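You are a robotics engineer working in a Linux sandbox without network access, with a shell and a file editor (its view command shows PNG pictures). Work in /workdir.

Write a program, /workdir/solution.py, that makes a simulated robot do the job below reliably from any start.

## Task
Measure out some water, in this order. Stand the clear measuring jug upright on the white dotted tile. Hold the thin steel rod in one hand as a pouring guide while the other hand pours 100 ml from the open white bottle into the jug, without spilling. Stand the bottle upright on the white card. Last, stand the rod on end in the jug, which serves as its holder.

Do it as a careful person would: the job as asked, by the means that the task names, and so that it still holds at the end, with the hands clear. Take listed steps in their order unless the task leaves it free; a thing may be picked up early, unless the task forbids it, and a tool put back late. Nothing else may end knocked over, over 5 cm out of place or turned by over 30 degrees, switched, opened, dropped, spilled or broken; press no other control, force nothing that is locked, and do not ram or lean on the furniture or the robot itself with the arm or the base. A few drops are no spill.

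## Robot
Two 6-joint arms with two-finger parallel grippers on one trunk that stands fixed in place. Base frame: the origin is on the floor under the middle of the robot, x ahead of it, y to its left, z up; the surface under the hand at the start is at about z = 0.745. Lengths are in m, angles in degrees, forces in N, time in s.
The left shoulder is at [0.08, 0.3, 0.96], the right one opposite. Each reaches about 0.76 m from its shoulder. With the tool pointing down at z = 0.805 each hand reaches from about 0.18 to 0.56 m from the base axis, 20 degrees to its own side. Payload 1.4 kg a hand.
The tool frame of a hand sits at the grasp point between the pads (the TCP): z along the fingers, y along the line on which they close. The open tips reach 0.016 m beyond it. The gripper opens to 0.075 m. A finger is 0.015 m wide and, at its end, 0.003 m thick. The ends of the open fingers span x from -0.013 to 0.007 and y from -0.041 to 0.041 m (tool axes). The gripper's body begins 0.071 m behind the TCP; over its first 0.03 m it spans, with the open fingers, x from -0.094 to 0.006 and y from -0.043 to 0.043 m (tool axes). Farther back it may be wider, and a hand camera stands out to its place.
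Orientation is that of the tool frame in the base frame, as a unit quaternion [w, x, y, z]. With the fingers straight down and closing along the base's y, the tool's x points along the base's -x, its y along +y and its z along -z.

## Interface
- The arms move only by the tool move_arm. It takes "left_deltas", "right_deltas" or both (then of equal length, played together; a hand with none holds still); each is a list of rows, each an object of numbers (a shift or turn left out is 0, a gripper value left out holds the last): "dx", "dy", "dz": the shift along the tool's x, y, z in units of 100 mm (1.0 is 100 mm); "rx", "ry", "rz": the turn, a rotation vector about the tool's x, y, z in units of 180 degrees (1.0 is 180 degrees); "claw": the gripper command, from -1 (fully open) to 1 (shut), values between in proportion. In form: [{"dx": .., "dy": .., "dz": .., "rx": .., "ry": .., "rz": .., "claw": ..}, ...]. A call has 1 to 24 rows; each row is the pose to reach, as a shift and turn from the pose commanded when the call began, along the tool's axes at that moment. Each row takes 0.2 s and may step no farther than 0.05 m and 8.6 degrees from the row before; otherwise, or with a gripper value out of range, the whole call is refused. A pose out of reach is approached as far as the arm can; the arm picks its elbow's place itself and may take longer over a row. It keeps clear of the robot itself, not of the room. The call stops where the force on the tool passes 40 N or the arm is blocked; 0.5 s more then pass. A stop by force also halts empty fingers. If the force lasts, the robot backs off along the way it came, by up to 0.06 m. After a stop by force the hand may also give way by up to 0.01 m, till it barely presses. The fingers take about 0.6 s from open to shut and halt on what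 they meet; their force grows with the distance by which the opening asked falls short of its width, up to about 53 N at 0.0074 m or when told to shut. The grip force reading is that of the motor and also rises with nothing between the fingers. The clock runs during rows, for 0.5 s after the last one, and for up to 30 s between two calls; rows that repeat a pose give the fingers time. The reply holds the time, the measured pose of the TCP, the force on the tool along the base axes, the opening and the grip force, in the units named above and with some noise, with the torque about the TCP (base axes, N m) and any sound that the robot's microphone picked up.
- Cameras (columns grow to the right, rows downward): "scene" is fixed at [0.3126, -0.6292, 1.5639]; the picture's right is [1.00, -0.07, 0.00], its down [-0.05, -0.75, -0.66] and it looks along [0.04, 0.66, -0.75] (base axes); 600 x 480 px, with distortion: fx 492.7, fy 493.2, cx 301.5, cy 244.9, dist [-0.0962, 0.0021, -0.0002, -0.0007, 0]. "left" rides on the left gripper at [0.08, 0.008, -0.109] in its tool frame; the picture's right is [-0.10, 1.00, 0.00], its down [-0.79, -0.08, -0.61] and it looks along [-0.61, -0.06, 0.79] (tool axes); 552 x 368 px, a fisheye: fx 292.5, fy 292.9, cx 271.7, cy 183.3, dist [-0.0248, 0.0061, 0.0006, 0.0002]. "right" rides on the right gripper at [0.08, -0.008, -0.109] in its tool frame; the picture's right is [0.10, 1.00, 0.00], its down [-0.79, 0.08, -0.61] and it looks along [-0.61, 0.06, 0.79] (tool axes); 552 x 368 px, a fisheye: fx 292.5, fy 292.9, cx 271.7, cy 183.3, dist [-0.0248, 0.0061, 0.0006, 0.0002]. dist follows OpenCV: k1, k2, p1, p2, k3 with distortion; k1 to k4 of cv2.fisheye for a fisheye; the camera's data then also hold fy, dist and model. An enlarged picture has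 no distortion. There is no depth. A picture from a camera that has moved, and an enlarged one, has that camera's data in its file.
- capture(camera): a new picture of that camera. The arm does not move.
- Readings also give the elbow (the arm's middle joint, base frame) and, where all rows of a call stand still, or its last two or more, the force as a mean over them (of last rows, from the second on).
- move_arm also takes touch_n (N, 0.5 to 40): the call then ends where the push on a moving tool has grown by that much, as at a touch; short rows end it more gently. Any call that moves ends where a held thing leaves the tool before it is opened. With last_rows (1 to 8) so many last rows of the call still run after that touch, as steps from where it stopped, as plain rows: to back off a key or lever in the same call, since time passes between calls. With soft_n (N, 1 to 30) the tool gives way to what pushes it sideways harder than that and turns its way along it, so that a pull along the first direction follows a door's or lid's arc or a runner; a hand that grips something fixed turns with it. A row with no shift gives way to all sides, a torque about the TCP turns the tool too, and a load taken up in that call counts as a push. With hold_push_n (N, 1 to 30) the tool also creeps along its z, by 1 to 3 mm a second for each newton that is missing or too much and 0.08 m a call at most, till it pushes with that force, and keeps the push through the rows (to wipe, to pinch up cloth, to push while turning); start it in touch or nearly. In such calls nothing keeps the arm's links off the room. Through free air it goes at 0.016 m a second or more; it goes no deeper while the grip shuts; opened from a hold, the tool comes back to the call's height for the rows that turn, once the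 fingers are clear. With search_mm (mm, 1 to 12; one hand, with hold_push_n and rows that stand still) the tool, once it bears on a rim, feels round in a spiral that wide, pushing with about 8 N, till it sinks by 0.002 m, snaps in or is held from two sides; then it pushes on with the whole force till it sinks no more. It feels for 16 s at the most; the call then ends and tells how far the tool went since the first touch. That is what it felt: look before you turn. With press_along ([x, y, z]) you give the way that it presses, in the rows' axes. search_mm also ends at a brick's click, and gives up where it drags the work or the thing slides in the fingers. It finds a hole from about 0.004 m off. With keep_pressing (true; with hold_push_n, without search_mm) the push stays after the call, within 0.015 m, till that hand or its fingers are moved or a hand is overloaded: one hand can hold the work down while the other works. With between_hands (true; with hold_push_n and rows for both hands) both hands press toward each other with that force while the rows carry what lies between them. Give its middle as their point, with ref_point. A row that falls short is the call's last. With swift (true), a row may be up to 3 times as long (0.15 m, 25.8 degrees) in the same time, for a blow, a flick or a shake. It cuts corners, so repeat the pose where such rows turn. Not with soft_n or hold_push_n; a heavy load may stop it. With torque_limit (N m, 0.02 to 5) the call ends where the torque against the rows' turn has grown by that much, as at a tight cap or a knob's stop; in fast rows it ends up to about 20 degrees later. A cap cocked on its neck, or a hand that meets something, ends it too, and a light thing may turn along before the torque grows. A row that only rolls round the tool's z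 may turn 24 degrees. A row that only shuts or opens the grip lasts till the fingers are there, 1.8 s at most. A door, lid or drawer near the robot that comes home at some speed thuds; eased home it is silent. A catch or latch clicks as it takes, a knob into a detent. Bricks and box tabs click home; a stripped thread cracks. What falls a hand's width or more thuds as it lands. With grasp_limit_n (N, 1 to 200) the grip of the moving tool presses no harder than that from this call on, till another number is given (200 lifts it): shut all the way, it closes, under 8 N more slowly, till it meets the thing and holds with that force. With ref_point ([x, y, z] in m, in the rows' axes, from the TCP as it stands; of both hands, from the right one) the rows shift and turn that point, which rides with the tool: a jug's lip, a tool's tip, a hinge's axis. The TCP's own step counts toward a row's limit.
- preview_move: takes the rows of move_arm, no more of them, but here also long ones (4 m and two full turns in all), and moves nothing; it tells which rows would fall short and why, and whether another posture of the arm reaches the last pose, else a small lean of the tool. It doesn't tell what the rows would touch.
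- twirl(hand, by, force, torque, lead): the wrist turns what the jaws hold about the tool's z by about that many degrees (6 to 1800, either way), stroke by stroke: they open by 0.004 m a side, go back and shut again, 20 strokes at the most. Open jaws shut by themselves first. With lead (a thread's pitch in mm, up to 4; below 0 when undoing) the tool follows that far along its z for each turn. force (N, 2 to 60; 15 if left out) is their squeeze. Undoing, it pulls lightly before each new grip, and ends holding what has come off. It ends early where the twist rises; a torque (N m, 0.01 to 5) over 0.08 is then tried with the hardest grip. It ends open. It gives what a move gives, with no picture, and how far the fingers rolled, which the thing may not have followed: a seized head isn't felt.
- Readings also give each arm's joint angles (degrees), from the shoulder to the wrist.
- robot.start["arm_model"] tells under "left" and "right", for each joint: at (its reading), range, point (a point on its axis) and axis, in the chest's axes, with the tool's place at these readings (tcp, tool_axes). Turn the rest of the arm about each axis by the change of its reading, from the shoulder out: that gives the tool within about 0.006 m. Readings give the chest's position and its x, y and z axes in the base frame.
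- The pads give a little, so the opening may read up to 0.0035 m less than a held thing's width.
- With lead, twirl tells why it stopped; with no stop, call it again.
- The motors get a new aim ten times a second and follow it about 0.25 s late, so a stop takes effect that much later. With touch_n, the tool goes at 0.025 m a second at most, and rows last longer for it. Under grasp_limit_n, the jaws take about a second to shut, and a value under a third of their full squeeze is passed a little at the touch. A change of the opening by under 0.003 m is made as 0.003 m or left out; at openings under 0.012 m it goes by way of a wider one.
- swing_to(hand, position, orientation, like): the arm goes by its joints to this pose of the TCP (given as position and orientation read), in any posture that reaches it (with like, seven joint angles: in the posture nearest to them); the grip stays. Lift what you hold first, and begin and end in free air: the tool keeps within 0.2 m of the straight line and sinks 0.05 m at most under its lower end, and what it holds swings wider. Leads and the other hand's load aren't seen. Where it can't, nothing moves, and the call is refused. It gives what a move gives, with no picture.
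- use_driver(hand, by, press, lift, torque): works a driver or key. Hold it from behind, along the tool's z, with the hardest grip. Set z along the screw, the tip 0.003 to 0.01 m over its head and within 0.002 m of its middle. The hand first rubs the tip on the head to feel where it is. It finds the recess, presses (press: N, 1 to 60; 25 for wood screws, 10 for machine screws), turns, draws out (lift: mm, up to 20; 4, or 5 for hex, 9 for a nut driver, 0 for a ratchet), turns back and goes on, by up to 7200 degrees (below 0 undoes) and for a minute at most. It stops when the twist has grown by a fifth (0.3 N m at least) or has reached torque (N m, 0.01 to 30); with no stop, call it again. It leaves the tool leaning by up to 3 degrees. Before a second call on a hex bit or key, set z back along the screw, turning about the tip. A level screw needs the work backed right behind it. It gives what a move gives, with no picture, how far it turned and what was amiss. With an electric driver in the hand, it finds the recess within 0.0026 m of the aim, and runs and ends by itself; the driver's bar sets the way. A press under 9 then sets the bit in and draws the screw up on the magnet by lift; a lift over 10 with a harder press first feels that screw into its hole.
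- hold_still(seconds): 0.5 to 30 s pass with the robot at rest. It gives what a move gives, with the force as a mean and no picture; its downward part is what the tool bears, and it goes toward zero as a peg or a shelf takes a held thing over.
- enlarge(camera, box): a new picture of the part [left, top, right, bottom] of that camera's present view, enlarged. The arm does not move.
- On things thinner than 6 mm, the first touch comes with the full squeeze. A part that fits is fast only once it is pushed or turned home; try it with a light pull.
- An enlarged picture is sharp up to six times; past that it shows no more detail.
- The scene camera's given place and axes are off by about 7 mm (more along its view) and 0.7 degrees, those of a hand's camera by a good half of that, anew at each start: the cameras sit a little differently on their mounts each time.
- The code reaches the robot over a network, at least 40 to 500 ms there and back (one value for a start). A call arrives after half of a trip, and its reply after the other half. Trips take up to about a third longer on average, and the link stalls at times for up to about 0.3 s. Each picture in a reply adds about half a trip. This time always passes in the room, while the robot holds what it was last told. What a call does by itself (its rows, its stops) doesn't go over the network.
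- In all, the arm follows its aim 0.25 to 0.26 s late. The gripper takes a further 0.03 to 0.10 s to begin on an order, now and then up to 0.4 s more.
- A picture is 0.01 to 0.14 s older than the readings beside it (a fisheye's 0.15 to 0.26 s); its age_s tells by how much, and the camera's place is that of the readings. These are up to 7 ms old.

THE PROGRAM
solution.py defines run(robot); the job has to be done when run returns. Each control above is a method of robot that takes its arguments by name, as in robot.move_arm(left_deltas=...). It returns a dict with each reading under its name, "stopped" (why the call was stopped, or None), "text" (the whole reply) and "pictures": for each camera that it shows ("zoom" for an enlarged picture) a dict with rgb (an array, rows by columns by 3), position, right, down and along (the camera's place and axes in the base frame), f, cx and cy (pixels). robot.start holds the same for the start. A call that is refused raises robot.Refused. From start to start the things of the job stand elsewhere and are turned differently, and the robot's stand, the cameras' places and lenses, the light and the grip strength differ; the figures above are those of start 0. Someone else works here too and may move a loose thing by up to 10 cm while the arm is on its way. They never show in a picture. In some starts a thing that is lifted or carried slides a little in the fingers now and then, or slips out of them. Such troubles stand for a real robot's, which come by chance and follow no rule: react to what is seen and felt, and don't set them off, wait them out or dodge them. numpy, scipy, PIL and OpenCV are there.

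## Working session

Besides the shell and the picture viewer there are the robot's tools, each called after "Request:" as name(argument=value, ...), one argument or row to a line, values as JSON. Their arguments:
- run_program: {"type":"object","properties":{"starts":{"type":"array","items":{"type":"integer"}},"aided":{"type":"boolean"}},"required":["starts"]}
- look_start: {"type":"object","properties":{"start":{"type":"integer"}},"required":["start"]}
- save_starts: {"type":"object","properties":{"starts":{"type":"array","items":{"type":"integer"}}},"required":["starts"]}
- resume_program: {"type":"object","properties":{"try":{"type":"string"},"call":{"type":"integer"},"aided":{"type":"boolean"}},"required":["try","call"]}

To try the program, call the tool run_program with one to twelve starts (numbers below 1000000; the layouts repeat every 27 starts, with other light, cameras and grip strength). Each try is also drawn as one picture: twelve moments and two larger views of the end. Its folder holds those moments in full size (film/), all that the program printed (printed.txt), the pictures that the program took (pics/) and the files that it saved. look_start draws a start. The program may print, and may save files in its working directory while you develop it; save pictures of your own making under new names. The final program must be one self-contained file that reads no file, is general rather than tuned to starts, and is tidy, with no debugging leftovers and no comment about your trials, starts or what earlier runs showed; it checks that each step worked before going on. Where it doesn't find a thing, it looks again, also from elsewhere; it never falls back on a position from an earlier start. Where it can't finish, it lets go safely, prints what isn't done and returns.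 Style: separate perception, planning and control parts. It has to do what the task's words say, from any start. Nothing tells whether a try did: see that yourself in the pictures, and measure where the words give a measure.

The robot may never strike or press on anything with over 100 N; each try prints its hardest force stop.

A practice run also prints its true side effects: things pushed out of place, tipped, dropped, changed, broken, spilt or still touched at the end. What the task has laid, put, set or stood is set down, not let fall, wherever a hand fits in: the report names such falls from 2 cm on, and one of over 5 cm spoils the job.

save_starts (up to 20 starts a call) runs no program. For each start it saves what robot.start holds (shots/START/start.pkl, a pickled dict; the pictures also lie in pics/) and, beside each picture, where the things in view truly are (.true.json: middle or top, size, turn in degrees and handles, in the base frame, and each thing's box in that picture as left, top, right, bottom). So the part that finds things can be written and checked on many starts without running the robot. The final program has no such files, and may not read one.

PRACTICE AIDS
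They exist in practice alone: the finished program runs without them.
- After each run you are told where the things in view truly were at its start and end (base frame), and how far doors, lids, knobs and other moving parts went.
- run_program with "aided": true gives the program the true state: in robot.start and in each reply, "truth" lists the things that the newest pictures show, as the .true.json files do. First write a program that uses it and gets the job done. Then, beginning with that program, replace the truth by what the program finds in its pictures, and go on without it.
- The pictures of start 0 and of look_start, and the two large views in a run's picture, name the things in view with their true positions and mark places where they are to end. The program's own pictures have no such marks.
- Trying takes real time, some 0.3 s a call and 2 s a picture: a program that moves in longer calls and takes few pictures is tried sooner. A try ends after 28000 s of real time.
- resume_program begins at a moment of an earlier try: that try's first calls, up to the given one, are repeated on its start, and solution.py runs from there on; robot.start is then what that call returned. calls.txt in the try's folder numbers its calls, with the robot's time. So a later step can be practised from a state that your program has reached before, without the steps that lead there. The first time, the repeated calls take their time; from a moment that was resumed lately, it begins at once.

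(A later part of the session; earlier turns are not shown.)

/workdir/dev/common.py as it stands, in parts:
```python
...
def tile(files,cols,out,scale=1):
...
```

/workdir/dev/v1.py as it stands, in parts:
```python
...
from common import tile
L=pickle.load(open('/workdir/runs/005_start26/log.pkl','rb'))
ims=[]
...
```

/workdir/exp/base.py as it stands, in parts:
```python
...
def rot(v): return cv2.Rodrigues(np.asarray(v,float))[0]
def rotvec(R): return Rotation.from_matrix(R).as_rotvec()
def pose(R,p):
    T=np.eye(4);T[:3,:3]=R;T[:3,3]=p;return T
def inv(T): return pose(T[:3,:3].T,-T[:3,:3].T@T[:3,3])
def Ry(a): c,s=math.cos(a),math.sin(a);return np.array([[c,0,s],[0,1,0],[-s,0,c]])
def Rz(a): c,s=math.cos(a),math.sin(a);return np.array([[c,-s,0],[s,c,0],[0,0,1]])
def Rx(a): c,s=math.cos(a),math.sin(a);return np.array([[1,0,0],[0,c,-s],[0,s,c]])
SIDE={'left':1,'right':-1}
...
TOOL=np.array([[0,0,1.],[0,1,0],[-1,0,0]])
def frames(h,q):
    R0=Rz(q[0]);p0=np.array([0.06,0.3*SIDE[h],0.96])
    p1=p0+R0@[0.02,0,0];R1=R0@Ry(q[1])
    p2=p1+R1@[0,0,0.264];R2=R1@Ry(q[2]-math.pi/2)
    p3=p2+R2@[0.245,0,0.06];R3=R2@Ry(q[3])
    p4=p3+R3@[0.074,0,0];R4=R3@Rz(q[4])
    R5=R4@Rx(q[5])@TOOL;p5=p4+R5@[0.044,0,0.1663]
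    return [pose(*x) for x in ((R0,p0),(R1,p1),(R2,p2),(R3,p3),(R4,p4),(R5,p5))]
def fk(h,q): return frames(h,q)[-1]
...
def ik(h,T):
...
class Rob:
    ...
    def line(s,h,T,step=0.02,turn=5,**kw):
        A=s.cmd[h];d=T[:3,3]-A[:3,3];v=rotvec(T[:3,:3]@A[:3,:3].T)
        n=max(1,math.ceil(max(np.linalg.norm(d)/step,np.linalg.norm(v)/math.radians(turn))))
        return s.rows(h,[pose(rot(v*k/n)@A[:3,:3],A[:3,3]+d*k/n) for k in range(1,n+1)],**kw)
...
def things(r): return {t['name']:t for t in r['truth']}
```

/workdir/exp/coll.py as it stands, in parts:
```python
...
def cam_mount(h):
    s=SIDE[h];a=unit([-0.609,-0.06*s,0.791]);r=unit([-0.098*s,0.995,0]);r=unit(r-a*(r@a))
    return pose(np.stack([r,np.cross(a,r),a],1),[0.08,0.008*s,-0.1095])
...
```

Request:
run_program(
  starts=[12,8],
  aided=true,
)

```text
start 12: the program ran to its end; ended at 355 s after 221 calls; force stops 0; side effects: none; picture: runs/006_start12/film.png
truly, at the start (base frame, m): measuring jug middle [0.563, 0.079, 0.817], turned 95.0 degrees; calibration tile middle [0.378, -0.001, 0.753], turned -94.0 degrees; extension bar middle [0.333, 0.185, 0.754], turned -180.0 degrees; water bottle middle [0.286, -0.25, 0.839], turned 37.0 degrees; index card middle [0.483, -0.192, 0.746], turned -49.0 degrees; bottle cap middle [0.58, 0.27, 0.753], turned 0.0 degrees
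truly, at the end (base frame, m): measuring jug middle [0.563, 0.079, 0.817], turned 95.0 degrees; calibration tile middle [0.378, -0.001, 0.753], turned -94.0 degrees; extension bar middle [0.333, 0.185, 0.754], turned -180.0 degrees; water bottle middle [0.286, -0.25, 0.839], turned 37.0 degrees; index card middle [0.483, -0.192, 0.746], turned -49.0 degrees; bottle cap middle [0.58, 0.27, 0.753], turned 0.0 degrees
truly, parts that move: right wall cupboard door turns from 0 (shut) to 108 (open) degrees: 0 at the start, 0 to 0 on the way, 0 at the end
 13. -47.] dq [ 0.2  0.6 -0.3  0.2 -0.7  0.4] dp [ 0.6  0.2 -1.9] [1.6, 2.9, 1.3]
right [ 69. -19. 139.  23. -21.  32.] dq [-0.5  0.7 -0.6  0.5  0.6 -0.5] dp [ 1.   0.3 -0.8] [1.3, 1.8, -0.2]
right [ 16.  -3. 114.  34.  14. -48.] dq [ 0.  -0.4  0.5 -0.6 -0.3  0.4] dp [-0.5 -1.3 -0.3] [-3.4, -0.4, -2.0]
right [ 63.  23. 102.  35. -33. -54.] dq [-0.2 -0.8  0.7  0.3  0.4 -0.4] dp [-1.1 -3.8  0.4] [-1.3, -3.8, 0.1]
right [ 48.  -7. 126.  53.  -7. -95.] dq [ 0.2  0.8 -0.7 -0.  -0.3  0.1] dp [2.3 2.2 0.3] [0.9, 2.2, 0.8]
right [ 8. 37. 99. 39. 70. 35.] dq [ 0.1 -0.8  0.6 -0.3 -0.7  0.1] dp [-1.4  0.2  0.7] [-3.6, 1.9, 0.9]
right [ 44.   5. 104.  36.   9.  62.] dq [ 0.3  0.7 -0.4  0.5  0.1 -0.2] dp [-1.8  1.2 -3.1] [3.4, 2.6, 0.4]
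right [  39.   19.  100.   70.    3. -104.] dq [ 0.1 -0.4  0.2 -0.   0.4  0.2] dp [-2.2  0.6  1. ] [-3.4, -1.7, -1.4]
right [ 48. -26. 128.  50.  -1. 109.] dq [-0.4  0.2 -0.2  0.3  0.2 -0.4] dp [ 0.7 -0.6 -0. ] [2.4, 1.7, 0.8]
right [ 61.   3. 104.  60. -21.  58.] dq [-0.2 -0.4  0.8 -0.7  0.2  0.4] dp [-0.3 -1.2 -1.8] [-0.7, -2.9, -1.0]
right [ 69.  31.  83.  45. -34.  96.] dq [-0.3 -0.5  0.5  0.2  0.3 -0.1] dp [ 0.2 -3.2  0.8] [-0.3, -5.2, -0.7]
right [ 42.   2. 131.   7.  10. -95.] dq [ 0.2  0.5 -0.4  0.5 -0.4  0.1] dp [ 0.  -0.1 -2.6] [2.2, 2.4, -0.1]
right [ 67.   0. 117.  27. -38. -45.] dq [-0.1  0.4  0.3 -0.1  0.4 -0.2] dp [-0.2 -0.2 -4.5] [1.9, -0.2, -1.8]
right [ 48. -13. 125.  29.  17.  28.] dq [ 0.2  0.9 -0.6 -0.2 -0.6 -0.5] dp [ 2.7  2.1 -1. ] [1.8, 2.6, 1.0]
right [  50.   11.  111.   29.    3. -100.] dq [-0.1 -0.5  0.5  0.3  0.4  0.3] dp [-1.4 -2.8  0.2] [-1.2, -3.7, -1.1]
right [-14.  42.  99.  30.  72.  96.] dq [ 0.1 -0.6  0.3  0.4 -0.9 -0.6] dp [-1.3  0.9  0.8] [-3.1, 2.3, 1.2]
right [ 50. -17. 129.  55.   1. -67.] dq [-0.1 -0.   0.  -0.5  0.2  0.3] dp [ 0.8  1.5 -0.4] [2.9, 0.4, 1.1]
right [ 50. -21. 148.   8. -17.  -6.] dq [-0.1  0.4 -0.4  0.4  0.4 -0.1] dp [-0.4  1.4 -0.3] [1.1, 1.8, 0.9]
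right [-4. 41. 98. 53. 63. 42.] dq [ 0.2 -1.   0.8 -0.4 -0.7 -0. ] dp [-2.7  0.3  1.1] [-2.9, 2.7, 1.4]
right [ 57.  -4. 139.  -2. -22.  92.] dq [-0.4  0.3 -0.   0.2  0.5 -0.1] dp [ 1.2 -1.3 -2.5] [3.0, 1.8, -0.3]
right [ 30.  26. 107.  27.  26. -44.] dq [ 0.4 -0.9  0.2 -0.5 -0.8  0.6] dp [1.7 1.6 4.8] [0.8, 0.0, 2.0]
right [-11.  58.  70.  60.  52. 111.] dq [ 0.  -0.8  0.2  0.2 -0.5 -0.1] dp [-0.7 -0.5  3.5] [-5.0, 2.6, 1.1]
right [ 48. -14. 132.  39.  -3. -48.] dq [-0.4  0.2 -0.3  0.2  0.5  0.1] dp [ 0.1 -0.2 -0.3] [2.9, 2.0, 0.8]

start 8: the program ran to its end; ended at 356 s after 220 calls; force stops 1, the hardest at 40 N; side effects: none; picture: runs/006_start8/film.png
truly, at the start (base frame, m): measuring jug middle [0.68, 0.06, 0.817], turned 169.0 degrees; calibration tile middle [0.472, -0.094, 0.753], turned -154.0 degrees; extension bar middle [0.469, 0.243, 0.754], turned 145.0 degrees; water bottle middle [0.511, -0.276, 0.839], turned -1.0 degrees; index card middle [0.755, -0.203, 0.746], turned 10.0 degrees; bottle cap middle [0.73, 0.27, 0.753], turned 0.0 degrees
truly, at the end (base frame, m): measuring jug middle [0.68, 0.06, 0.817], turned 169.0 degrees; calibration tile middle [0.472, -0.094, 0.753], turned -154.0 degrees; extension bar middle [0.469, 0.243, 0.754], turned 145.0 degrees; water bottle middle [0.511, -0.276, 0.839], turned -1.0 degrees; index card middle [0.755, -0.203, 0.746], turned 10.0 degrees

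right [ 61.  19.  91.  49. -36.  83.] dq [-0.1 -0.6  0.7 -0.4  0.3 -0.2] dp [-0.6 -1.5  1. ] [-1.3, -5.1, -1.6]
right [ 57. -15. 143.   3. -38. -68.] dq [ 0.3  0.1  0.   0.3 -0.2  0.3] dp [-1.2  0.  -1. ] [0.2, 3.1, 0.2]
right [ 26.  60.  50.  83. -13. 110.] dq [ 0.2 -0.8  0.7 -0.7 -0.5 -0.2] dp [1.1 0.7 2.7] [-5.8, -3.1, 0.1]
right [ 13.  -7. 123.  37.  37.   8.] dq [ 0.2  0.5 -0.3  0.5 -0.7  0.4] dp [-0.1 -0.4 -1.8] [2.4, 1.7, 0.2]
right [ 30.  -9. 143.  -4. -21. -37.] dq [-0.2  0.4 -0.7  1.1  0.6  0.3] dp [ 0.  -0.1 -1.7] [2.4, 1.3, 0.4]
right [ -3. -27. 159.  -2.  46.  35.] dq [ 0.4  0.2 -0.3  0.1 -0.8  0. ] dp [ 1.6  0.2 -0.2] [2.4, 0.9, 0.2]
right [ 40.  -1. 147.   2. -12. -52.] dq [-0.2 -0.7 -0.2  0.1  0.5  0.5] dp [1.2 1.8 3.5] [-0.8, -1.5, 0.4]
right [ 50.  28.  74.  81. -44.  29.] dq [-0.2 -0.9  0.9 -0.8  0.7 -0.6] dp [-0.6 -1.2  0.3] [-2.4, -4.1, -0.9]
right [ 49.  49.  76.  80. -39. -98.] dq [ 0.1 -0.4 -0.2  0.2 -0.2  0.6] dp [0.3 0.8 4.3] [-2.6, -2.3, 0.0]
right [ 31.  76.  12.  85. -20. -25.] dq [  0.3  -2.6  13.6 -10.6  -0.6  -0.2] dp [  3.5   2.  -35.7] [-19.6, -13.4, -4.4]
right [ 32. -13. 153. -22. -17. -50.] dq [  0.3   7.8   2.7 -10.1  -0.6  -0.4] dp [  3.3   2.1 -29.1] [3.7, 3.8, -0.6]
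right [ 64.  12. 145. -33. -62. 110.] dq [ -0.5   7.6   1.  -10.1   0.7  -1.7] dp [  3.9   2.8 -27.2] [-0.7, -2.2, 1.4]
right [  62.   39.  101.   49.  -58. -112.] dq [-0.5  4.1  0.5 -5.4 -0.1 -0.8] dp [  3.8   1.  -27.9] [-0.3, -1.6, 0.4]
right [ 54.  -6. 130.  49. -23. -52.] dq [-0.3  4.1  3.6 -7.9 -0.8 -1. ] dp [  6.2   2.3 -28. ] [0.9, 2.8, -0.8]
right [24. 31. 59. 85.  3. 97.] dq [ 0.6 -0.8  6.9 -6.8 -0.9 -0.3] dp [  2.7   3.7 -25. ] [-5.1, -2.4, -2.9]
right [ 54.   3. 123.  23. -36. -55.] dq [-0.2  4.1  2.9 -6.7  0.1 -0.3] dp [  3.8   2.5 -30. ] [1.4, 1.7, 0.5]
right [ -9.  10. 104.  48.  22. -44.] dq [ 0.8  1.6  4.3 -7.1 -1.2  0.6] dp [  6.1   1.4 -26.4] [-3.0, 0.5, -0.3]
right [  3. -20. 156. -14.  29. -94.] dq [  0.6   7.5   3.1 -10.8  -1.1  -0.1] dp [  5.1   0.9 -27.1] [1.8, 0.1, 0.0]
right [ 25.  -7. 130.  33. -12.  61.] dq [ 0.   3.1  4.3 -7.9 -0.  -0.4] dp [  3.    1.5 -27.8] [-2.9, -1.8, -1.0]
right [ 66.  -9. 129.  33. -64. -17.] dq [-0.4  3.8  4.3 -8.5  0.4 -1.3] dp [  4.2   4.4 -30.9] [1.5, 4.2, -0.2]
right [  40.  -16.  151.   10.  -18. -100.] dq [ -0.1   6.7   3.3 -10.4  -0.5  -0.7] dp [  4.6   1.8 -27.1] [0.0, 1.2, -0.1]
right [ 44.  45.  68.  62. -31.   5.] dq [-0.1  1.6  3.  -5.4 -0.1 -0.6] dp [  4.2   2.  -24.5] [-2.4, -4.0, 0.3]
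```

```bash
cd /workdir; grep -n -B2 -A2 STOPPED runs/006_start8/printed.txt | cut -c1-600; cat > dev/cal1.py <<'E'
import sys
exec(open('/workdir/exp/base.py').read());exec(open('/workdir/exp/coll.py').read())
from common import tile,rays
L=pickle.load(open('/workdir/runs/006_start12/log.pkl','rb'))
print(L[2]['text'],{k:v for k,v in L[2].items() if k in('position','right','down','along','f','cx','cy')},{k:v for k,v in L[1].items() if k in('position','right','down','along','f','cx','cy')})
tile([L[i]['rgb'][:,:,::-1] for i in (1,2,3,4,5,6,49,50,51)],3,'a.png')
E
cd dev; python3 cal1.py
```

```text
3.15 times; it has an f, cx and cy of its own {'position': array([0.2091, 0.2799, 1.0056]), 'right': array([-0.8441, -0.1998, -0.4975]), 'down': array([ 0.0749,  0.8749, -0.4783]), 'along': array([ 0.5309, -0.4411, -0.7236]), 'f': 922.6, 'cx': 186.8, 'cy': 574.6} {'position': array([0.2091, 0.2799, 1.0056]), 'right': array([-0.8441, -0.1997, -0.4975]), 'down': array([ 0.0749,  0.8749, -0.4783]), 'along': array([ 0.5309, -0.4411, -0.7236]), 'f': 292.5, 'cx': 271.7, 'cy': 183.3}
```

View /workdir/dev/a.png

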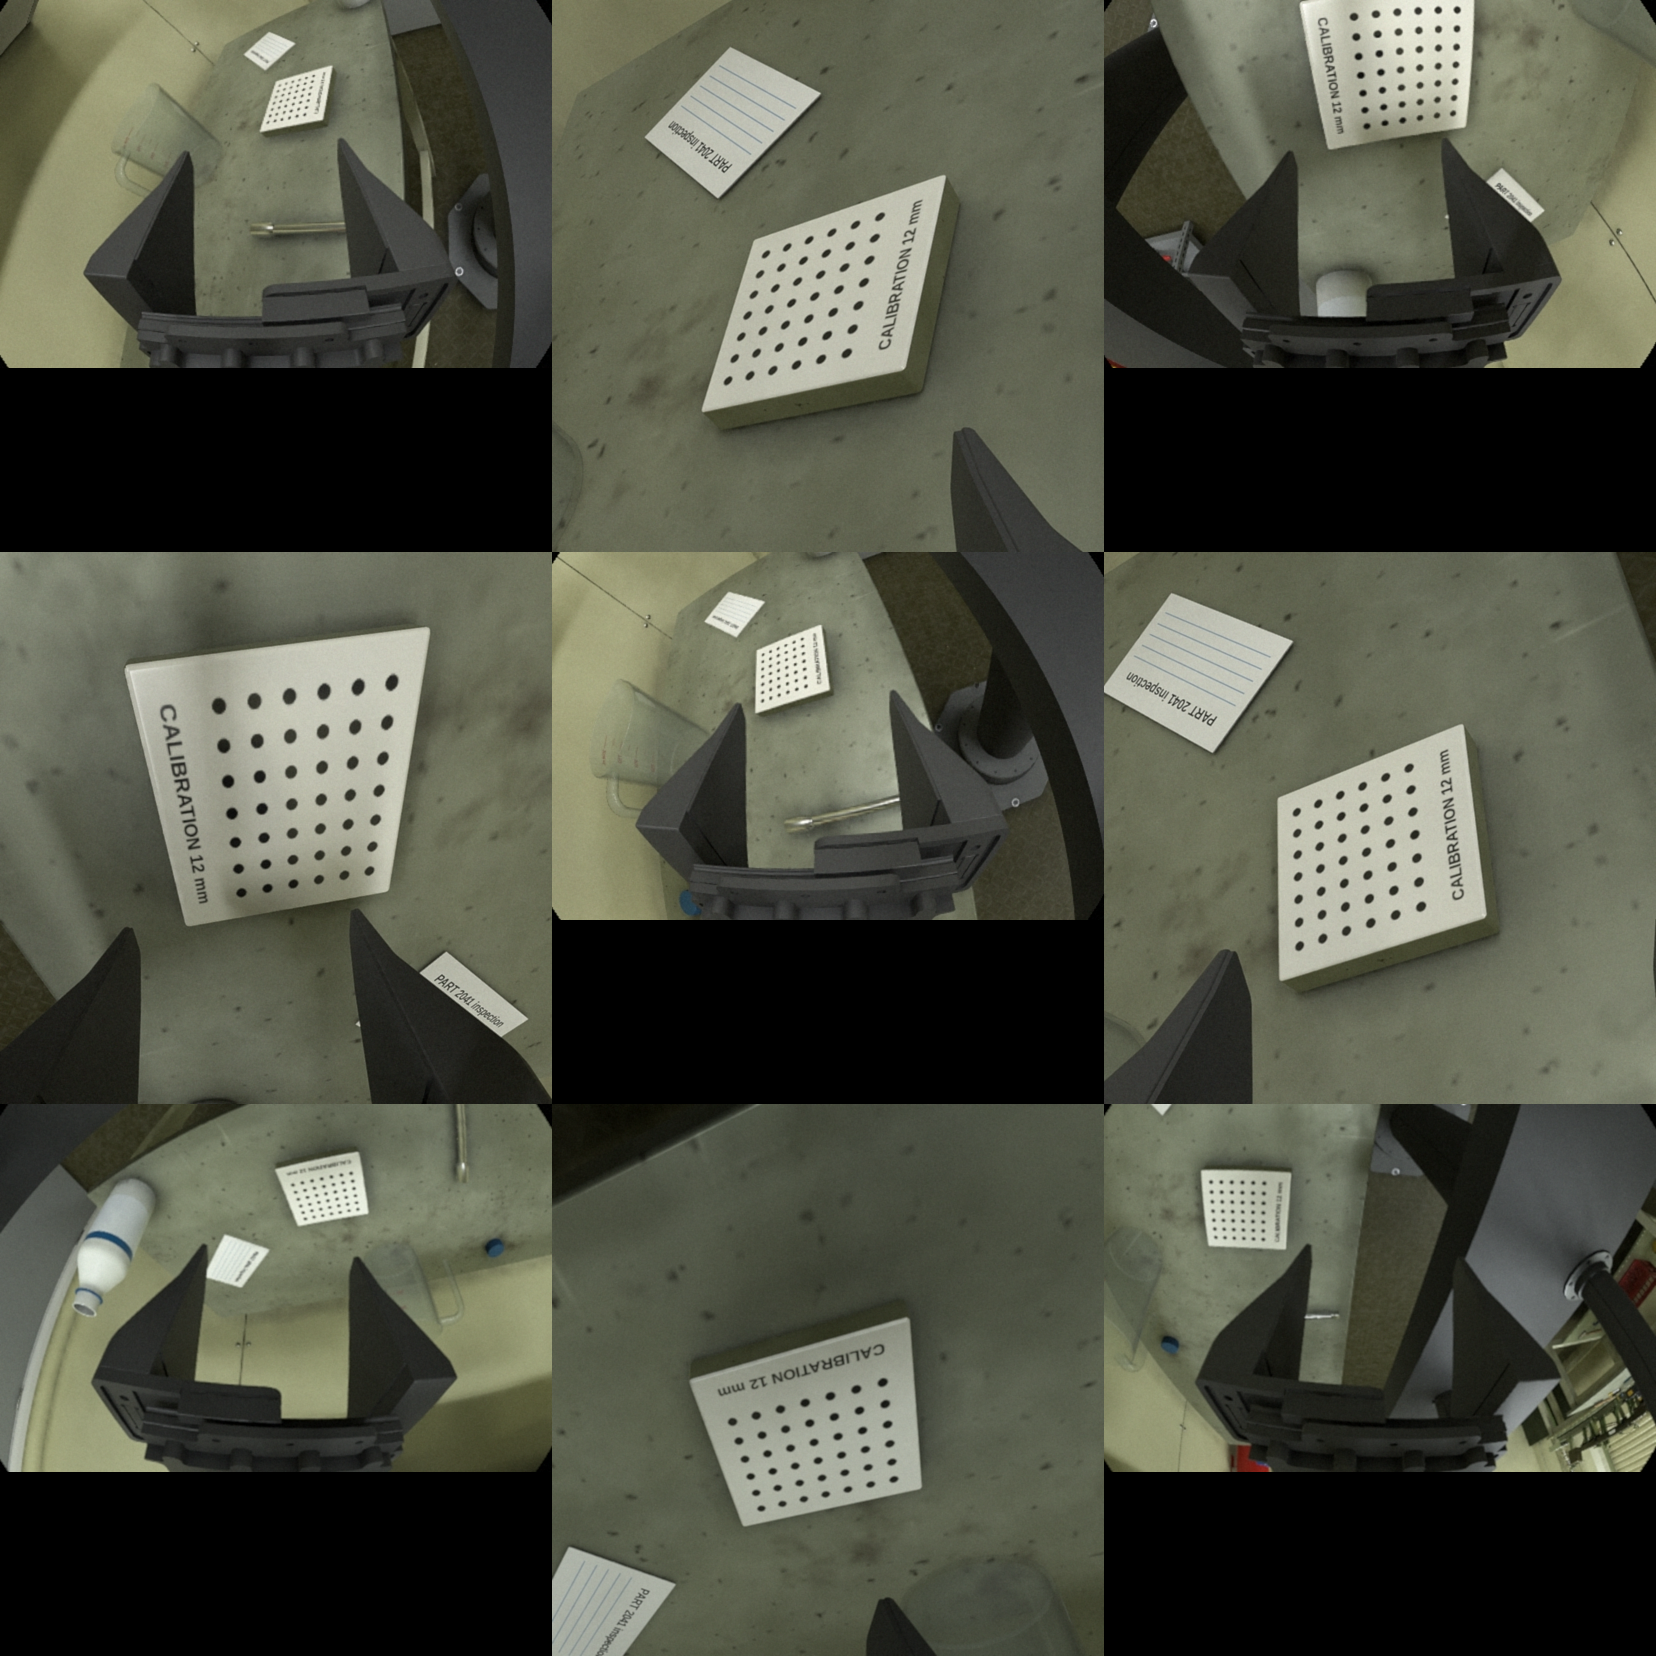

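```bash
cd /workdir; cat > exp/tile.py <<'E'
def cam_pose(P): 
    M=np.stack([P['right'],P['down'],P['along']],1);u,_,v=np.linalg.svd(M);return pose(u@v,P['position'])
def cam_rays(P,uv):
    uv=np.array(uv,float).reshape(-1,1,2);K=np.array([[P['f'],0,P['cx']],[0,P.get('fy',P['f']),P['cy']],[0,0,1]])
    if P.get('model')=='fisheye': n=cv2.fisheye.undistortPoints(uv,K,np.array(P['dist'],float))
    else: n=cv2.undistortPoints(uv,K,np.array(P['dist'],float) if 'dist' in P else None)
    n=n.reshape(-1,2);return np.c_[n,np.ones(len(n))]
def to_plane(P,uv,z,C=None):
    C=cam_pose(P) if C is None else C
    d=cam_rays(P,uv)@C[:3,:3].T;return C[:3,3]+d*((z-C[2,3])/d[:,2])[:,None]
def tile_dots(P,z=0.761):
    g=P['rgb'].astype(np.float32).mean(2);k=int(max(7,0.009*P['f']/0.15))|1
    bg=cv2.morphologyEx(cv2.GaussianBlur(g,(0,0),.7),cv2.MORPH_CLOSE,np.ones((k,k),np.uint8));d=1-cv2.GaussianBlur(g,(0,0),.5)/np.maximum(bg,10)
    n,lab,st,cen=cv2.connectedComponentsWithStats((d>.3).astype(np.uint8));uv=[]
    for i in range(1,n):
        x,y,w,h,a=st[i]
        if a<.5*w*h or max(w,h)>3*min(w,h)+1 or min(x,y)<2 or x+w>g.shape[1]-2 or y+h>g.shape[0]-2: continue
        W=np.maximum(d[y-1:y+h+1,x-1:x+w+1]-.1,0);yy,xx=np.mgrid[y-1:y+h+1,x-1:x+w+1];uv.append([(W*xx).sum()/W.sum(),(W*yy).sum()/W.sum()])
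    if len(uv)<42: return None
    uv=np.array(uv);X=to_plane(P,uv,z)[:,:2];N=cam_rays(P,uv)[:,:2];D=np.linalg.norm(X[:,None]-X,axis=2)
    for s in np.argsort(np.abs(np.sort(D,1)[:,1:5]-.012).sum(1))[:12]:
        nb=np.argsort(D[s])[1:5];a=X[nb[0]]-X[s];b=max((X[j]-X[s] for j in nb),key=lambda v:a[0]*v[1]-a[1]*v[0])
        if a[0]*b[1]-a[1]*b[0]<6e-5: continue
        G=(X-X[s])@np.linalg.inv(np.array([a,b]))
        for reach in(1,2,3,6,6):
            I=np.round(G);ok=(np.abs(G-I).max(1)<(.25 if reach<3 else .13))&(np.abs(I).max(1)<=reach)
            if ok.sum()<6: break
            H,_=cv2.findHomography(N[ok],I[ok])
            if H is None: break
            G=cv2.perspectiveTransform(N[None],H)[0]
        else:
            cell={tuple(I[i].astype(int)):i for i in np.flatnonzero(ok)}
            for w,h in((7,6),(6,7)):
                for i0 in range(-6,1):
                    for j0 in range(-6,1):
                        if all((i0+i,j0+j) in cell for i in range(w) for j in range(h)):
                            idx=np.array([[cell[i0+i,j0+j] for j in range(h)] for i in range(w)])
                            return uv[idx if w==7 else np.rot90(idx)].reshape(-1,2)
GRID=np.array([[(i-3)*.012,(j-2.5)*.012,0] for i in range(7) for j in range(6)])
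def pnp(P,uv,X):
    N=cam_rays(P,uv)[:,:2].copy();ok,r,t=cv2.solvePnP(X,N,np.eye(3),None,flags=cv2.SOLVEPNP_IPPE);r,t=cv2.solvePnPRefineLM(X,N,np.eye(3),None,r,t)
    T=pose(rot(r),t.ravel());Y=X@T[:3,:3].T+T[:3,3];return T,np.sqrt(np.mean((Y[:,:2]/Y[:,2:]-N)**2))*P['f']
E
cat > dev/cal1.py <<'E'
for f in('base','coll','tile'): exec(open(f'/workdir/exp/{f}.py').read())
out={}
for run in ('006_start12','006_start8'):
  L=pickle.load(open(f'/workdir/runs/{run}/log.pkl','rb'));out[run]=[]
  if run=='006_start12':
    P=L[0];uv=tile_dots(P);T,e=pnp(P,uv,GRID);print('scene',e,(cam_pose(P)@T))
    g=P['rgb'].mean(2);m=(g>170).astype(np.uint8);c=max(cv2.findContours(m,0,1)[0],key=cv2.contourArea)[:,0]
    X=to_plane(P,c,0,inv(T));print('tile extent',X.min(0),X.max(0))
  tl=things(L[0])['calibration tile']
  for P in L[1:]:
    uv=tile_dots(P)
    if uv is None: print('none',P['tag']);continue
    T,e=pnp(P,uv,GRID);W=cam_pose(P)@T;yaw=math.radians(tl['yaw'])
    if W[:3,0]@[math.cos(yaw),math.sin(yaw),0]<0: uv=uv[::-1];T,e=pnp(P,uv,GRID);W=cam_pose(P)@T
    P['uv']=uv;P['tileT']=T;del P['rgb'];out[run].append(P)
    if run=='006_start12' and len(out[run])<14: print(P['cam'],P['tag'],round(e,2),(W[:3,3]-tl['centre']-[0,0,.008])*1000,np.degrees(rotvec(W[:3,:3]@Rz(-yaw))))
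pickle.dump(out,open('cal1.pkl','wb'))
E
cd dev; python3 cal1.py
```

```text
scene 0.0205942396308365 [[-0.0652  0.9979 -0.0026  0.3876]
 [-0.9978 -0.0652 -0.0107  0.0125]
 [-0.0109  0.0019  0.9999  0.7664]
 [ 0.      0.      0.      1.    ]]
tile extent [-0.0496 -0.0579 -0.    ] [0.0494 0.0408 0.    ]
none wide
left zoom 0.01 [ 9.079  -2.1469  1.3312] [-1.6243  4.6245  0.0359]
left wide 0.04 [ 3.433  12.5647 -1.5893] [1.7362 1.3738 1.3417]
left zoom 0.03 [ 3.6204 12.4389 -1.3222] [1.6214 1.3488 1.359 ]
left wide 0.05 [ 9.3363 -1.2713 -2.3595] [-0.3863  4.4891  0.4882]
left zoom 0.02 [ 8.7795 -0.3906 -2.5969] [-0.1984  4.6378  0.4677]
left wide 0.05 [  3.9558  12.3962 -11.0295] [0.641  1.6976 1.0941]
left zoom 0.02 [  3.9639  12.0052 -10.4339] [0.4107 1.6854 1.0673]
none wide
none zoom
left wide 0.06 [ 4.0894  7.1419 -1.875 ] [1.3626 1.345  1.2157]
left zoom 0.02 [ 4.4145  7.4968 -1.4535] [1.4474 1.1415 1.2695]
left wide 0.03 [  8.382    7.7744 -18.3845] [0.3764 3.3821 0.722 ]
left zoom 0.02 [  7.9812   7.8432 -17.7199] [0.3039 3.5623 0.636 ]
none wide
none zoom
left wide 0.04 [ 4.33    6.0866 -0.0313] [1.4773 1.446  1.2097]
left zoom 0.02 [4.5843 6.6044 0.3306] [1.6354 1.2907 1.2754]
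none wide
none zoom
none wide
none zoom
none wide
none zoom
none wide
none wide
none zoom
none wide
none zoom
none wide
none wide
none wide
none wide
none zoom
none wide
none wide
none wide
none wide
none wide
none wide
none zoom
none wide
none zoom
none wide
none wide
none zoom
none wide
none zoom
none wide
none zoom
none wide
none zoom
none wide
none zoom
none wide
none zoom
none wide
```

```bash
cd /workdir; cat > dev/cal2.py <<'E'
for f in('base','coll','tile'): exec(open(f'/workdir/exp/{f}.py').read())
from scipy.optimize import least_squares
out=pickle.load(open('cal1.pkl','rb'))
MASS=[(1,[0,0,.13],1.4),(2,[.12,0,.055],1.0),(3,[.06,0,.05],.45),(4,[0,0,0],.4),(5,[-.044,0,-.1],.7)]
def axes(F): return [F[0][:3,2],F[1][:3,1],F[2][:3,1],F[3][:3,1],F[4][:3,2],F[5][:3,2]],[F[0][:3,3],F[1][:3,3],F[2][:3,3],F[3][:3,3],F[4][:3,3],F[4][:3,3]]
def grav(h,q):
    F=frames(h,q);A,O=axes(F);t=np.zeros(6)
    for k,c,m in MASS:
        p=F[k][:3,:3]@c+F[k][:3,3]
        for j in range(k+1): t[j]+=A[j]@np.cross(p-O[j],[0,0,-9.81*m])
    return t
def d6(x): return pose(rot(x[:3]),x[3:])
if __name__=='__main__':
 for run,L in out.items():
  tl=things(L[0])['calibration tile'];yaw=math.radians(tl['yaw']);W0=pose(Rz(yaw),np.array(tl['centre'])+[0,0,.008]+Rz(yaw)@[0,.0085,0])
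  for h in SIDE:
    S=[P for P in L if P['cam']==h and P['tag']=='zoom'];print(run,h,len(S))
    G=[grav(h,P['q'][h]) for P in S]
    E=[]
    for P in S:
        Tt=W0@inv(P['tileT'])@inv(cam_mount(h));Tr=fk(h,P['q'][h]);E.append(np.r_[1000*(Tt-Tr)[:3,3],np.degrees(rotvec(Tt[:3,:3]@Tr[:3,:3].T))])
    print(' raw mean',np.mean(E,0).round(1),'sd',np.std(E,0).round(1))
    for mode in ('off','grav','grav+sign','grav+sign+dir'):
        def res(x,pr=True):
            r=[];W=W0@d6(np.r_[0,0,x[0],x[1:3],0])
            for P,g in zip(S,G):
                q=P['q'][h]+x[3:9]
                if 'grav' in mode: q=q+x[15:21]*g
                if 'sign' in mode: q=q+x[21:27]*np.tanh(g/.05)
                if 'dir' in mode: q=q+x[27:33]*np.tanh((ik(h,P['cmd'][h])-P['q'][h])/.003) if ik(h,P['cmd'][h]) is not None else q
                C=fk(h,q)@cam_mount(h)@d6(x[9:15]);Wm=C@P['tileT']
                r+=[*(1000*(Wm-W)[:3,3]),*(np.degrees(rotvec(Wm[:3,:3]@W[:3,:3].T))*4)]
            return np.r_[r,x[0]/.005,x[1:3]/.0005,x[3:9]/.1,x[9:12]/.01,x[12:15]/.004,x[15:]/.1] if pr else np.reshape(r,(-1,6))
        x=least_squares(res,np.zeros(33)).x;r=res(x,False)
        print('  ',mode,'rms mm',r[:,:3].std(0).round(2),'deg',(r[:,3:].std(0)/4).round(2),'off',np.degrees(x[3:9]).round(1),'mount',np.degrees(x[9:12]).round(1),(1000*x[12:15]).round(1))
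        if mode!='off': print('         k',np.degrees(x[15:21]).round(2),'sign',np.degrees(x[21:27]).round(2),'dir',np.degrees(x[27:]).round(2))
E
cd dev; python3 cal2.py
```

```text
006_start12 left 19
 raw mean [-4.3 -4.3  4.1 -0.4 -2.8 -0.9] sd [5.  4.  5.5 0.9 1.2 0.4]
   off rms mm [0.99 1.11 1.54] deg [0.1  0.21 0.2 ] off [-0.5 -0.7  1.1 -2.8 -0.3  2.3] mount [-0.2  0.  -0.2] [ 4.1  2.9 -0.4]
   grav rms mm [0.82 0.87 0.65] deg [0.2  0.15 0.17] off [-0.6 -1.9  1.  -2.9 -0.1  2.1] mount [-0.1 -0.  -0.2] [ 4.4  3.3 -0.2]
         k [ 0.    0.13  0.1   0.24 -0.1   0.  ] sign [0. 0. 0. 0. 0. 0.] dir [0. 0. 0. 0. 0. 0.]
   grav+sign rms mm [0.75 0.73 0.63] deg [0.17 0.14 0.15] off [-0.6 -1.   0.5 -3.  -0.1  2. ] mount [-0.2  0.  -0.2] [4.5 3.2 0.1]
         k [ 0.    0.13  0.08  0.22 -1.25  0.  ] sign [ 0.   -0.95  0.54  0.14  0.28  0.  ] dir [0. 0. 0. 0. 0. 0.]
   grav+sign+dir rms mm [0.63 0.61 0.6 ] deg [0.18 0.12 0.11] off [-0.7 -0.9  0.5 -3.  -0.1  2.1] mount [-0.2 -0.  -0.2] [ 4.5  3.3 -0.3]
         k [ 0.    0.12  0.1   0.15 -0.93  0.  ] sign [-0.   -0.88  0.45  0.16  0.23 -0.  ] dir [-0.08  0.02  0.01 -0.02  0.05 -0.03]
006_start12 right 22
 raw mean [-0.4  1.   1.9  0.  -1.4  0.2] sd [3.2 3.7 3.  0.4 0.2 0.2]
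   off rms mm [0.73 0.96 1.15] deg [0.14 0.17 0.16] off [ 0.5 -0.4  0.7 -1.3 -0.8 -0.3] mount [ 0.1 -0.2  0.1] [-4.   2.3 -1.4]
   grav rms mm [0.47 0.79 0.9 ] deg [0.12 0.13 0.16] off [ 0.6 -1.  -0.3 -1.3 -0.9 -0.3] mount [ 0.1 -0.2  0.1] [-4.1  1.8 -0.7]
         k [-0.    0.07  0.18  0.18 -0.15  0.  ] sign [0. 0. 0. 0. 0. 0.] dir [0. 0. 0. 0. 0. 0.]
   grav+sign rms mm [0.52 0.65 0.84] deg [0.11 0.11 0.16] off [ 0.6 -0.5  0.  -1.5 -0.9 -0.2] mount [ 0.1 -0.2  0.1] [-4.1  1.9 -0.8]
         k [-0.    0.07  0.12  0.1  -0.45 -0.  ] sign [ 0.   -0.48  0.02  0.29  0.06  0.  ] dir [0. 0. 0. 0. 0. 0.]
   grav+sign+dir rms mm [0.54 0.53 0.84] deg [0.11 0.1  0.12] off [ 0.6 -0.4 -0.1 -1.5 -0.9 -0.2] mount [ 0.  -0.2  0.1] [-4.1  2.  -1.3]
         k [ 0.    0.06  0.16  0.02 -0.71 -0.  ] sign [ 0.   -0.41 -0.1   0.29  0.14 -0.  ] dir [-0.11 -0.   -0.01 -0.01 -0.01 -0.1 ]
006_start8 left 21
 raw mean [-7.8  3.9  9.8 -3.2 -0.2  0.2] sd [5.1 6.3 4.3 1.1 0.7 1.4]
   off rms mm [1.42 1.64 2.05] deg [0.15 0.28 0.19] off [ 0.1 -0.6  1.4 -3.2 -2.4 -1.7] mount [-0.3  0.3 -0. ] [ 3.9  6.7 -7.3]
   grav rms mm [0.95 1.37 0.79] deg [0.14 0.26 0.2 ] off [ 0.3 -2.7  2.  -3.1 -2.6 -1.7] mount [-0.2  0.2 -0.1] [ 3.8  5.8 -5.3]
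         k [0.   0.12 0.03 0.26 1.89 0.  ] sign [0. 0. 0. 0. 0. 0.] dir [0. 0. 0. 0. 0. 0.]
   grav+sign rms mm [0.98 1.31 0.72] deg [0.12 0.23 0.21] off [ 0.2 -1.4  1.  -3.3 -2.6 -1.7] mount [-0.3  0.2 -0.1] [ 3.9  5.9 -5.6]
         k [-0.    0.12  0.02  0.11  1.34  0.  ] sign [ 0.   -1.35  1.04  0.28  0.13  0.  ] dir [0. 0. 0. 0. 0. 0.]
   grav+sign+dir rms mm [0.95 1.16 0.69] deg [0.11 0.23 0.17] off [ 0.2 -1.3  1.  -3.2 -2.7 -1.6] mount [-0.3  0.2 -0.1] [ 3.8  6.2 -6.2]
         k [ 0.    0.13 -0.    0.08  1.7   0.  ] sign [-0.   -1.3   1.04  0.25  0.09 -0.  ] dir [-0.13 -0.06 -0.04 -0.06  0.04 -0.08]
006_start8 right 18
 raw mean [ 4.3 -9.2 -4.9 -2.6  1.8 -1.5] sd [3.8 5.2 7.5 0.9 1.4 0.4]
   off rms mm [1.82 2.1  2.04] deg [0.18 0.12 0.16] off [-0.3  0.5 -0.8  4.1 -1.9  1.4] mount [0.  0.2 0.1] [ 2.3 -4.6 -0.4]
   grav rms mm [1.04 1.82 1.23] deg [0.34 0.27 0.14] off [-0.6  1.6 -2.   3.8 -1.4  1.1] mount [-0.1  0.1 -0.1] [ 2.6 -5.6  0.3]
         k [ 0.   -0.09  0.05  0.61 -0.91  0.  ] sign [0. 0. 0. 0. 0. 0.] dir [0. 0. 0. 0. 0. 0.]
   grav+sign rms mm [0.95 1.65 1.33] deg [0.32 0.29 0.14] off [-0.6  0.8 -0.9  3.7 -1.5  1.1] mount [-0.1  0.1 -0.1] [ 2.6 -5.6  0.4]
         k [ 0.   -0.09  0.04  0.56 -1.75 -0.  ] sign [-0.    0.79 -0.94  0.15  0.24  0.  ] dir [0. 0. 0. 0. 0. 0.]
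   grav+sign+dir rms mm [0.83 1.48 1.03] deg [0.3  0.29 0.16] off [-0.7  0.9 -1.2  3.6 -1.5  1.1] mount [-0.2  0.1 -0.1] [ 2.8 -5.1  0. ]
         k [-0.   -0.1   0.11  0.58 -1.91  0.  ] sign [ 0.    0.93 -1.18  0.13  0.32  0.  ] dir [-0.26  0.01  0.11  0.11 -0.14 -0.21]
```

```bash
cd /workdir; cat > dev/cal3.py <<'E'
exec(open('cal2.py').read().split("if __name__")[0])
def fkg(h,q,L):
    R0=Rz(q[0]);p0=np.array([0.06,0.3*SIDE[h],0.96])
    R0=rot([L[4],L[5],0])@R0;p0=p0+L[6:9]
    p1=p0+R0@[0.02,0,0];R1=R0@Ry(q[1])
    p2=p1+R1@[0,0,0.264+L[0]];R2=R1@Ry(q[2]-math.pi/2)
    p3=p2+R2@(np.array([0.245,0,0.06])*(1+L[1]/.252));R3=R2@Ry(q[3])
    p4=p3+R3@[0.074+L[2],0,0];R4=R3@Rz(q[4])
    R5=R4@Rx(q[5])@TOOL;p5=p4+R5@[0.044,0,0.1663]
    return pose(R5,p5)
for run,L in out.items():
  tl=things(L[0])['calibration tile'];yaw=math.radians(tl['yaw']);W0=pose(Rz(yaw),np.array(tl['centre'])+[0,0,.008]+Rz(yaw)@[0,.0085,0])
  for h in SIDE:
    S=[P for P in L if P['cam']==h and P['tag']=='zoom'];print(run,h,len(S))
    G=[grav(h,P['q'][h]) for P in S]
    for mode in ('off','grav','grav len','grav base','grav len base','grav sin','grav gain','grav len sin'):
        def res(x,pr=True):
            r=[];W=W0@d6(np.r_[0,0,x[0],x[1:3],0]);Lg=np.zeros(9)
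            if 'len' in mode: Lg[:3]=x[21:24]
            if 'base' in mode: Lg[4:9]=x[24:29]
            for P,g in zip(S,G):
                q0=P['q'][h];q=q0+x[3:9]
                if 'grav' in mode: q=q+x[15:21]*g
                if 'sin' in mode: q=q+x[29:35]*np.sin(q0)+x[35:41]*np.cos(q0)
                if 'gain' in mode: q=q+x[29:35]*q0
                C=fkg(h,q,Lg)@cam_mount(h)@d6(x[9:15]);Wm=C@P['tileT']
                r+=[*(1000*(Wm-W)[:3,3]),*(np.degrees(rotvec(Wm[:3,:3]@W[:3,:3].T))*4)]
            return np.r_[r,x[0]/.005,x[1:3]/.0005,x[3:9]/.1,x[9:12]/.01,x[12:15]/.004,x[15:21]/.01,x[21:29]/.01,x[29:]/.02] if pr else np.reshape(r,(-1,6))
        x=least_squares(res,np.zeros(41)).x;r=res(x,False)
        print(f'  {mode:14s} mm',r[:,:3].std(0).round(2),'deg',(r[:,3:].std(0)/4).round(2),'mount',(1000*x[12:15]).round(1),'k',np.degrees(x[16:20]).round(2),(1000*x[21:29]).round(1) if 'len' in mode or 'base' in mode else '',np.degrees(x[29:35]).round(1) if 'gain' in mode else '')
E
cd dev; python3 cal3.py
```

```text
006_start12 left 19
  off            mm [0.99 1.11 1.54] deg [0.1  0.21 0.2 ] mount [ 4.1  2.9 -0.4] k [0. 0. 0. 0.]  
  grav           mm [0.81 0.87 0.65] deg [0.2  0.15 0.17] mount [ 4.4  3.3 -0.2] k [ 0.13  0.1   0.23 -0.09]  
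  grav len       mm [0.75 0.86 0.73] deg [0.12 0.1  0.17] mount [ 4.2  3.9 -0.5] k [ 0.09  0.02  0.43 -0.13] [-0.9 -3.1  1.2  0.   0.   0.   0.   0. ] 
  grav base      mm [0.7  0.67 0.39] deg [0.07 0.11 0.14] mount [4.5 1.8 2.3] k [0.07 0.01 0.39 0.79] [ -0.   -0.    0.    1.5 -10.1  -9.1  -3.5   2. ] 
  grav len base  mm [0.68 0.64 0.44] deg [0.07 0.09 0.14] mount [4.4 2.4 1.6] k [0.08 0.01 0.49 0.63] [-0.5 -0.6  1.4  1.8 -9.7 -8.5 -4.   2.7] 
  grav sin       mm [0.78 0.69 0.59] deg [0.18 0.11 0.16] mount [4.5 3.3 0. ] k [ 0.2   0.01  0.2  -0.18]  
  grav gain      mm [0.76 0.76 0.64] deg [0.2  0.12 0.17] mount [ 4.4  3.4 -0.2] k [0.25 0.03 0.1  0.  ]  [ 0.  -1.1 -0.1 -0.2  0.  -0.1]
  grav len sin   mm [0.74 0.68 0.53] deg [0.11 0.07 0.17] mount [ 4.3  3.8 -0.2] k [ 0.26 -0.02  0.4  -0.08] [-2.6 -4.3  0.9  0.  -0.   0.  -0.   0. ] 
006_start12 right 22
  off            mm [0.73 0.96 1.15] deg [0.14 0.17 0.16] mount [-4.   2.3 -1.4] k [0. 0. 0. 0.]  
  grav           mm [0.47 0.79 0.9 ] deg [0.12 0.13 0.16] mount [-4.1  1.8 -0.7] k [ 0.07  0.18  0.18 -0.13]  
  grav len       mm [0.51 0.76 0.9 ] deg [0.11 0.12 0.16] mount [-4.   2.1 -1.1] k [ 0.06  0.14  0.31 -0.23] [-0.3 -1.5  1.2  0.   0.   0.   0.   0. ] 
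  grav base      mm [0.4  0.7  0.43] deg [0.07 0.1  0.13] mount [-4.4  1.4  0.1] k [0.06 0.02 0.42 0.39] [  0.   -0.   -0.   -2.6 -10.4  -1.6  -0.8  -0.6] 
  grav len base  mm [0.41 0.69 0.44] deg [0.07 0.1  0.13] mount [-4.4  1.7 -0.2] k [ 0.06 -0.01  0.44  0.35] [ -0.3  -0.9  -0.   -2.9 -10.1  -1.3  -0.4  -1.4] 
  grav sin       mm [0.51 0.76 0.78] deg [0.12 0.12 0.16] mount [-4.1  1.8 -0.9] k [0.09 0.06 0.46 0.05]  
  grav gain      mm [0.48 0.77 0.89] deg [0.12 0.13 0.16] mount [-4.1  1.9 -0.9] k [0.15 0.08 0.35 0.17]  [ 0.  -0.6  0.   0.2  0.1 -0. ]
  grav len sin   mm [0.51 0.75 0.77] deg [0.11 0.1  0.16] mount [-4.1  2.1 -1.3] k [0.09 0.13 0.38 0.04] [-2.  -2.8  1.2 -0.  -0.   0.  -0.   0. ] 
006_start8 left 21
  off            mm [1.42 1.64 2.05] deg [0.15 0.28 0.19] mount [ 3.9  6.7 -7.3] k [0. 0. 0. 0.]  
  grav           mm [0.97 1.38 0.78] deg [0.12 0.27 0.2 ] mount [ 3.9  5.9 -5.6] k [0.12 0.04 0.22 1.63]  
  grav len       mm [0.86 1.08 0.8 ] deg [0.09 0.15 0.16] mount [ 3.4  7.4 -7.5] k [ 0.08 -0.03  0.48  1.08] [-2.7 -4.4  2.5  0.   0.   0.   0.   0. ] 
  grav base      mm [0.88 0.59 0.52] deg [0.08 0.14 0.11] mount [ 3.7  3.8 -3. ] k [0.06 0.04 0.42 0.79] [ 0.   0.   0.   5.2 -1.5 -8.   8.4  0.7] 
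  grav len base  mm [0.76 0.61 0.49] deg [0.09 0.13 0.11] mount [ 3.7  4.5 -3.7] k [0.05 0.03 0.38 0.76] [-1.2 -1.7 -0.4  5.9 -0.8 -6.5  7.1  0.6] 
  grav sin       mm [0.74 1.05 0.72] deg [0.16 0.19 0.2 ] mount [ 3.8  6.3 -6.6] k [-0.02 -0.06  0.49  1.04]  
  grav gain      mm [0.72 1.11 0.84] deg [0.18 0.2  0.21] mount [ 3.8  6.4 -6.2] k [ 0.03 -0.1   0.65  1.17]  [ 0.1  0.  -0.6  0.1 -0.  -0.1]
  grav len sin   mm [0.66 0.7  0.55] deg [0.06 0.09 0.16] mount [ 3.7  7.5 -8. ] k [ 0.16 -0.04  0.82  1.02] [-4.7 -6.4  1.8 -0.   0.   0.  -0.   0. ] 
006_start8 right 18
  off            mm [1.82 2.1  2.04] deg [0.18 0.12 0.16] mount [ 2.3 -4.6 -0.4] k [0. 0. 0. 0.]  
  grav           mm [1.05 1.83 1.19] deg [0.34 0.27 0.13] mount [ 2.6 -5.7  0.5] k [-0.09  0.05  0.62 -0.73]  
  grav len       mm [0.71 1.83 1.39] deg [0.2  0.1  0.12] mount [ 2.2 -7.1  2.4] k [ 0.    0.2   0.32 -0.24] [ 1.3  6.5 -3.9  0.   0.   0.   0.   0. ] 
  grav base      mm [0.58 0.86 0.28] deg [0.13 0.09 0.13] mount [ 1.6 -2.1 -3.8] k [0.04 0.04 0.42 0.13] [-0.   0.  -0.   2.9 -4.5 14.1  3.1 -3.4] 
  grav len base  mm [0.57 0.82 0.28] deg [0.13 0.08 0.13] mount [ 1.5 -1.9 -4.2] k [0.05 0.04 0.49 0.03] [-0.2  0.1  1.   3.  -4.3 14.4  3.2 -2.5] 
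  grav sin       mm [0.89 1.33 1.18] deg [0.31 0.28 0.21] mount [ 2.6 -5.3  0.1] k [ 0.04  0.13  0.58 -0.47]  
  grav gain      mm [1.11 1.42 1.08] deg [0.33 0.28 0.2 ] mount [ 2.6 -5.5  0.3] k [ 0.18 -0.    0.4  -0.5 ]  [-0.7 -1.6  0.5  0.1 -0.3 -0.1]
  grav len sin   mm [0.57 0.9  0.9 ] deg [0.19 0.12 0.19] mount [ 1.8 -6.9  1.9] k [-0.18  0.12  0.09 -0.4 ] [ 6.7 11.3 -3.   0.   0.   0.  -0.   0. ] 
```

```bash
cd /workdir; df -h . | tail -1
cd dev; python3 - <<'E'
from common import *
L=pickle.load(open('/workdir/runs/005_start26/log.pkl','rb'))
ims=[]
for P in L:
    if P['cam']=='right':
        im=(255*(P['rgb'][110:,60:500,::-1]/255.)**0.6).astype(np.uint8);im=cv2.resize(im,None,fx=3,fy=3,interpolation=cv2.INTER_CUBIC)
        for x in range(100,500,50): cv2.line(im,((x-60)*3,0),((x-60)*3,10),(0,0,255));cv2.putText(im,str(x),((x-60)*3,22),0,.45,(0,0,255))
        for y in range(150,368,50): cv2.line(im,(0,(y-110)*3),(10,(y-110)*3),(0,0,255));cv2.putText(im,str(y),(12,(y-110)*3),0,.45,(0,0,255))
        ims.append(im);print(P['gap'],P['text'])
tile(ims,1,'a.png',0.8)
E
```

```text
/dev/vda        252G  1.7G   80G   3% /
{'left': 0.0749, 'right': 0.0749} taken
{'left': 0.0749, 'right': 0.0} taken
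```

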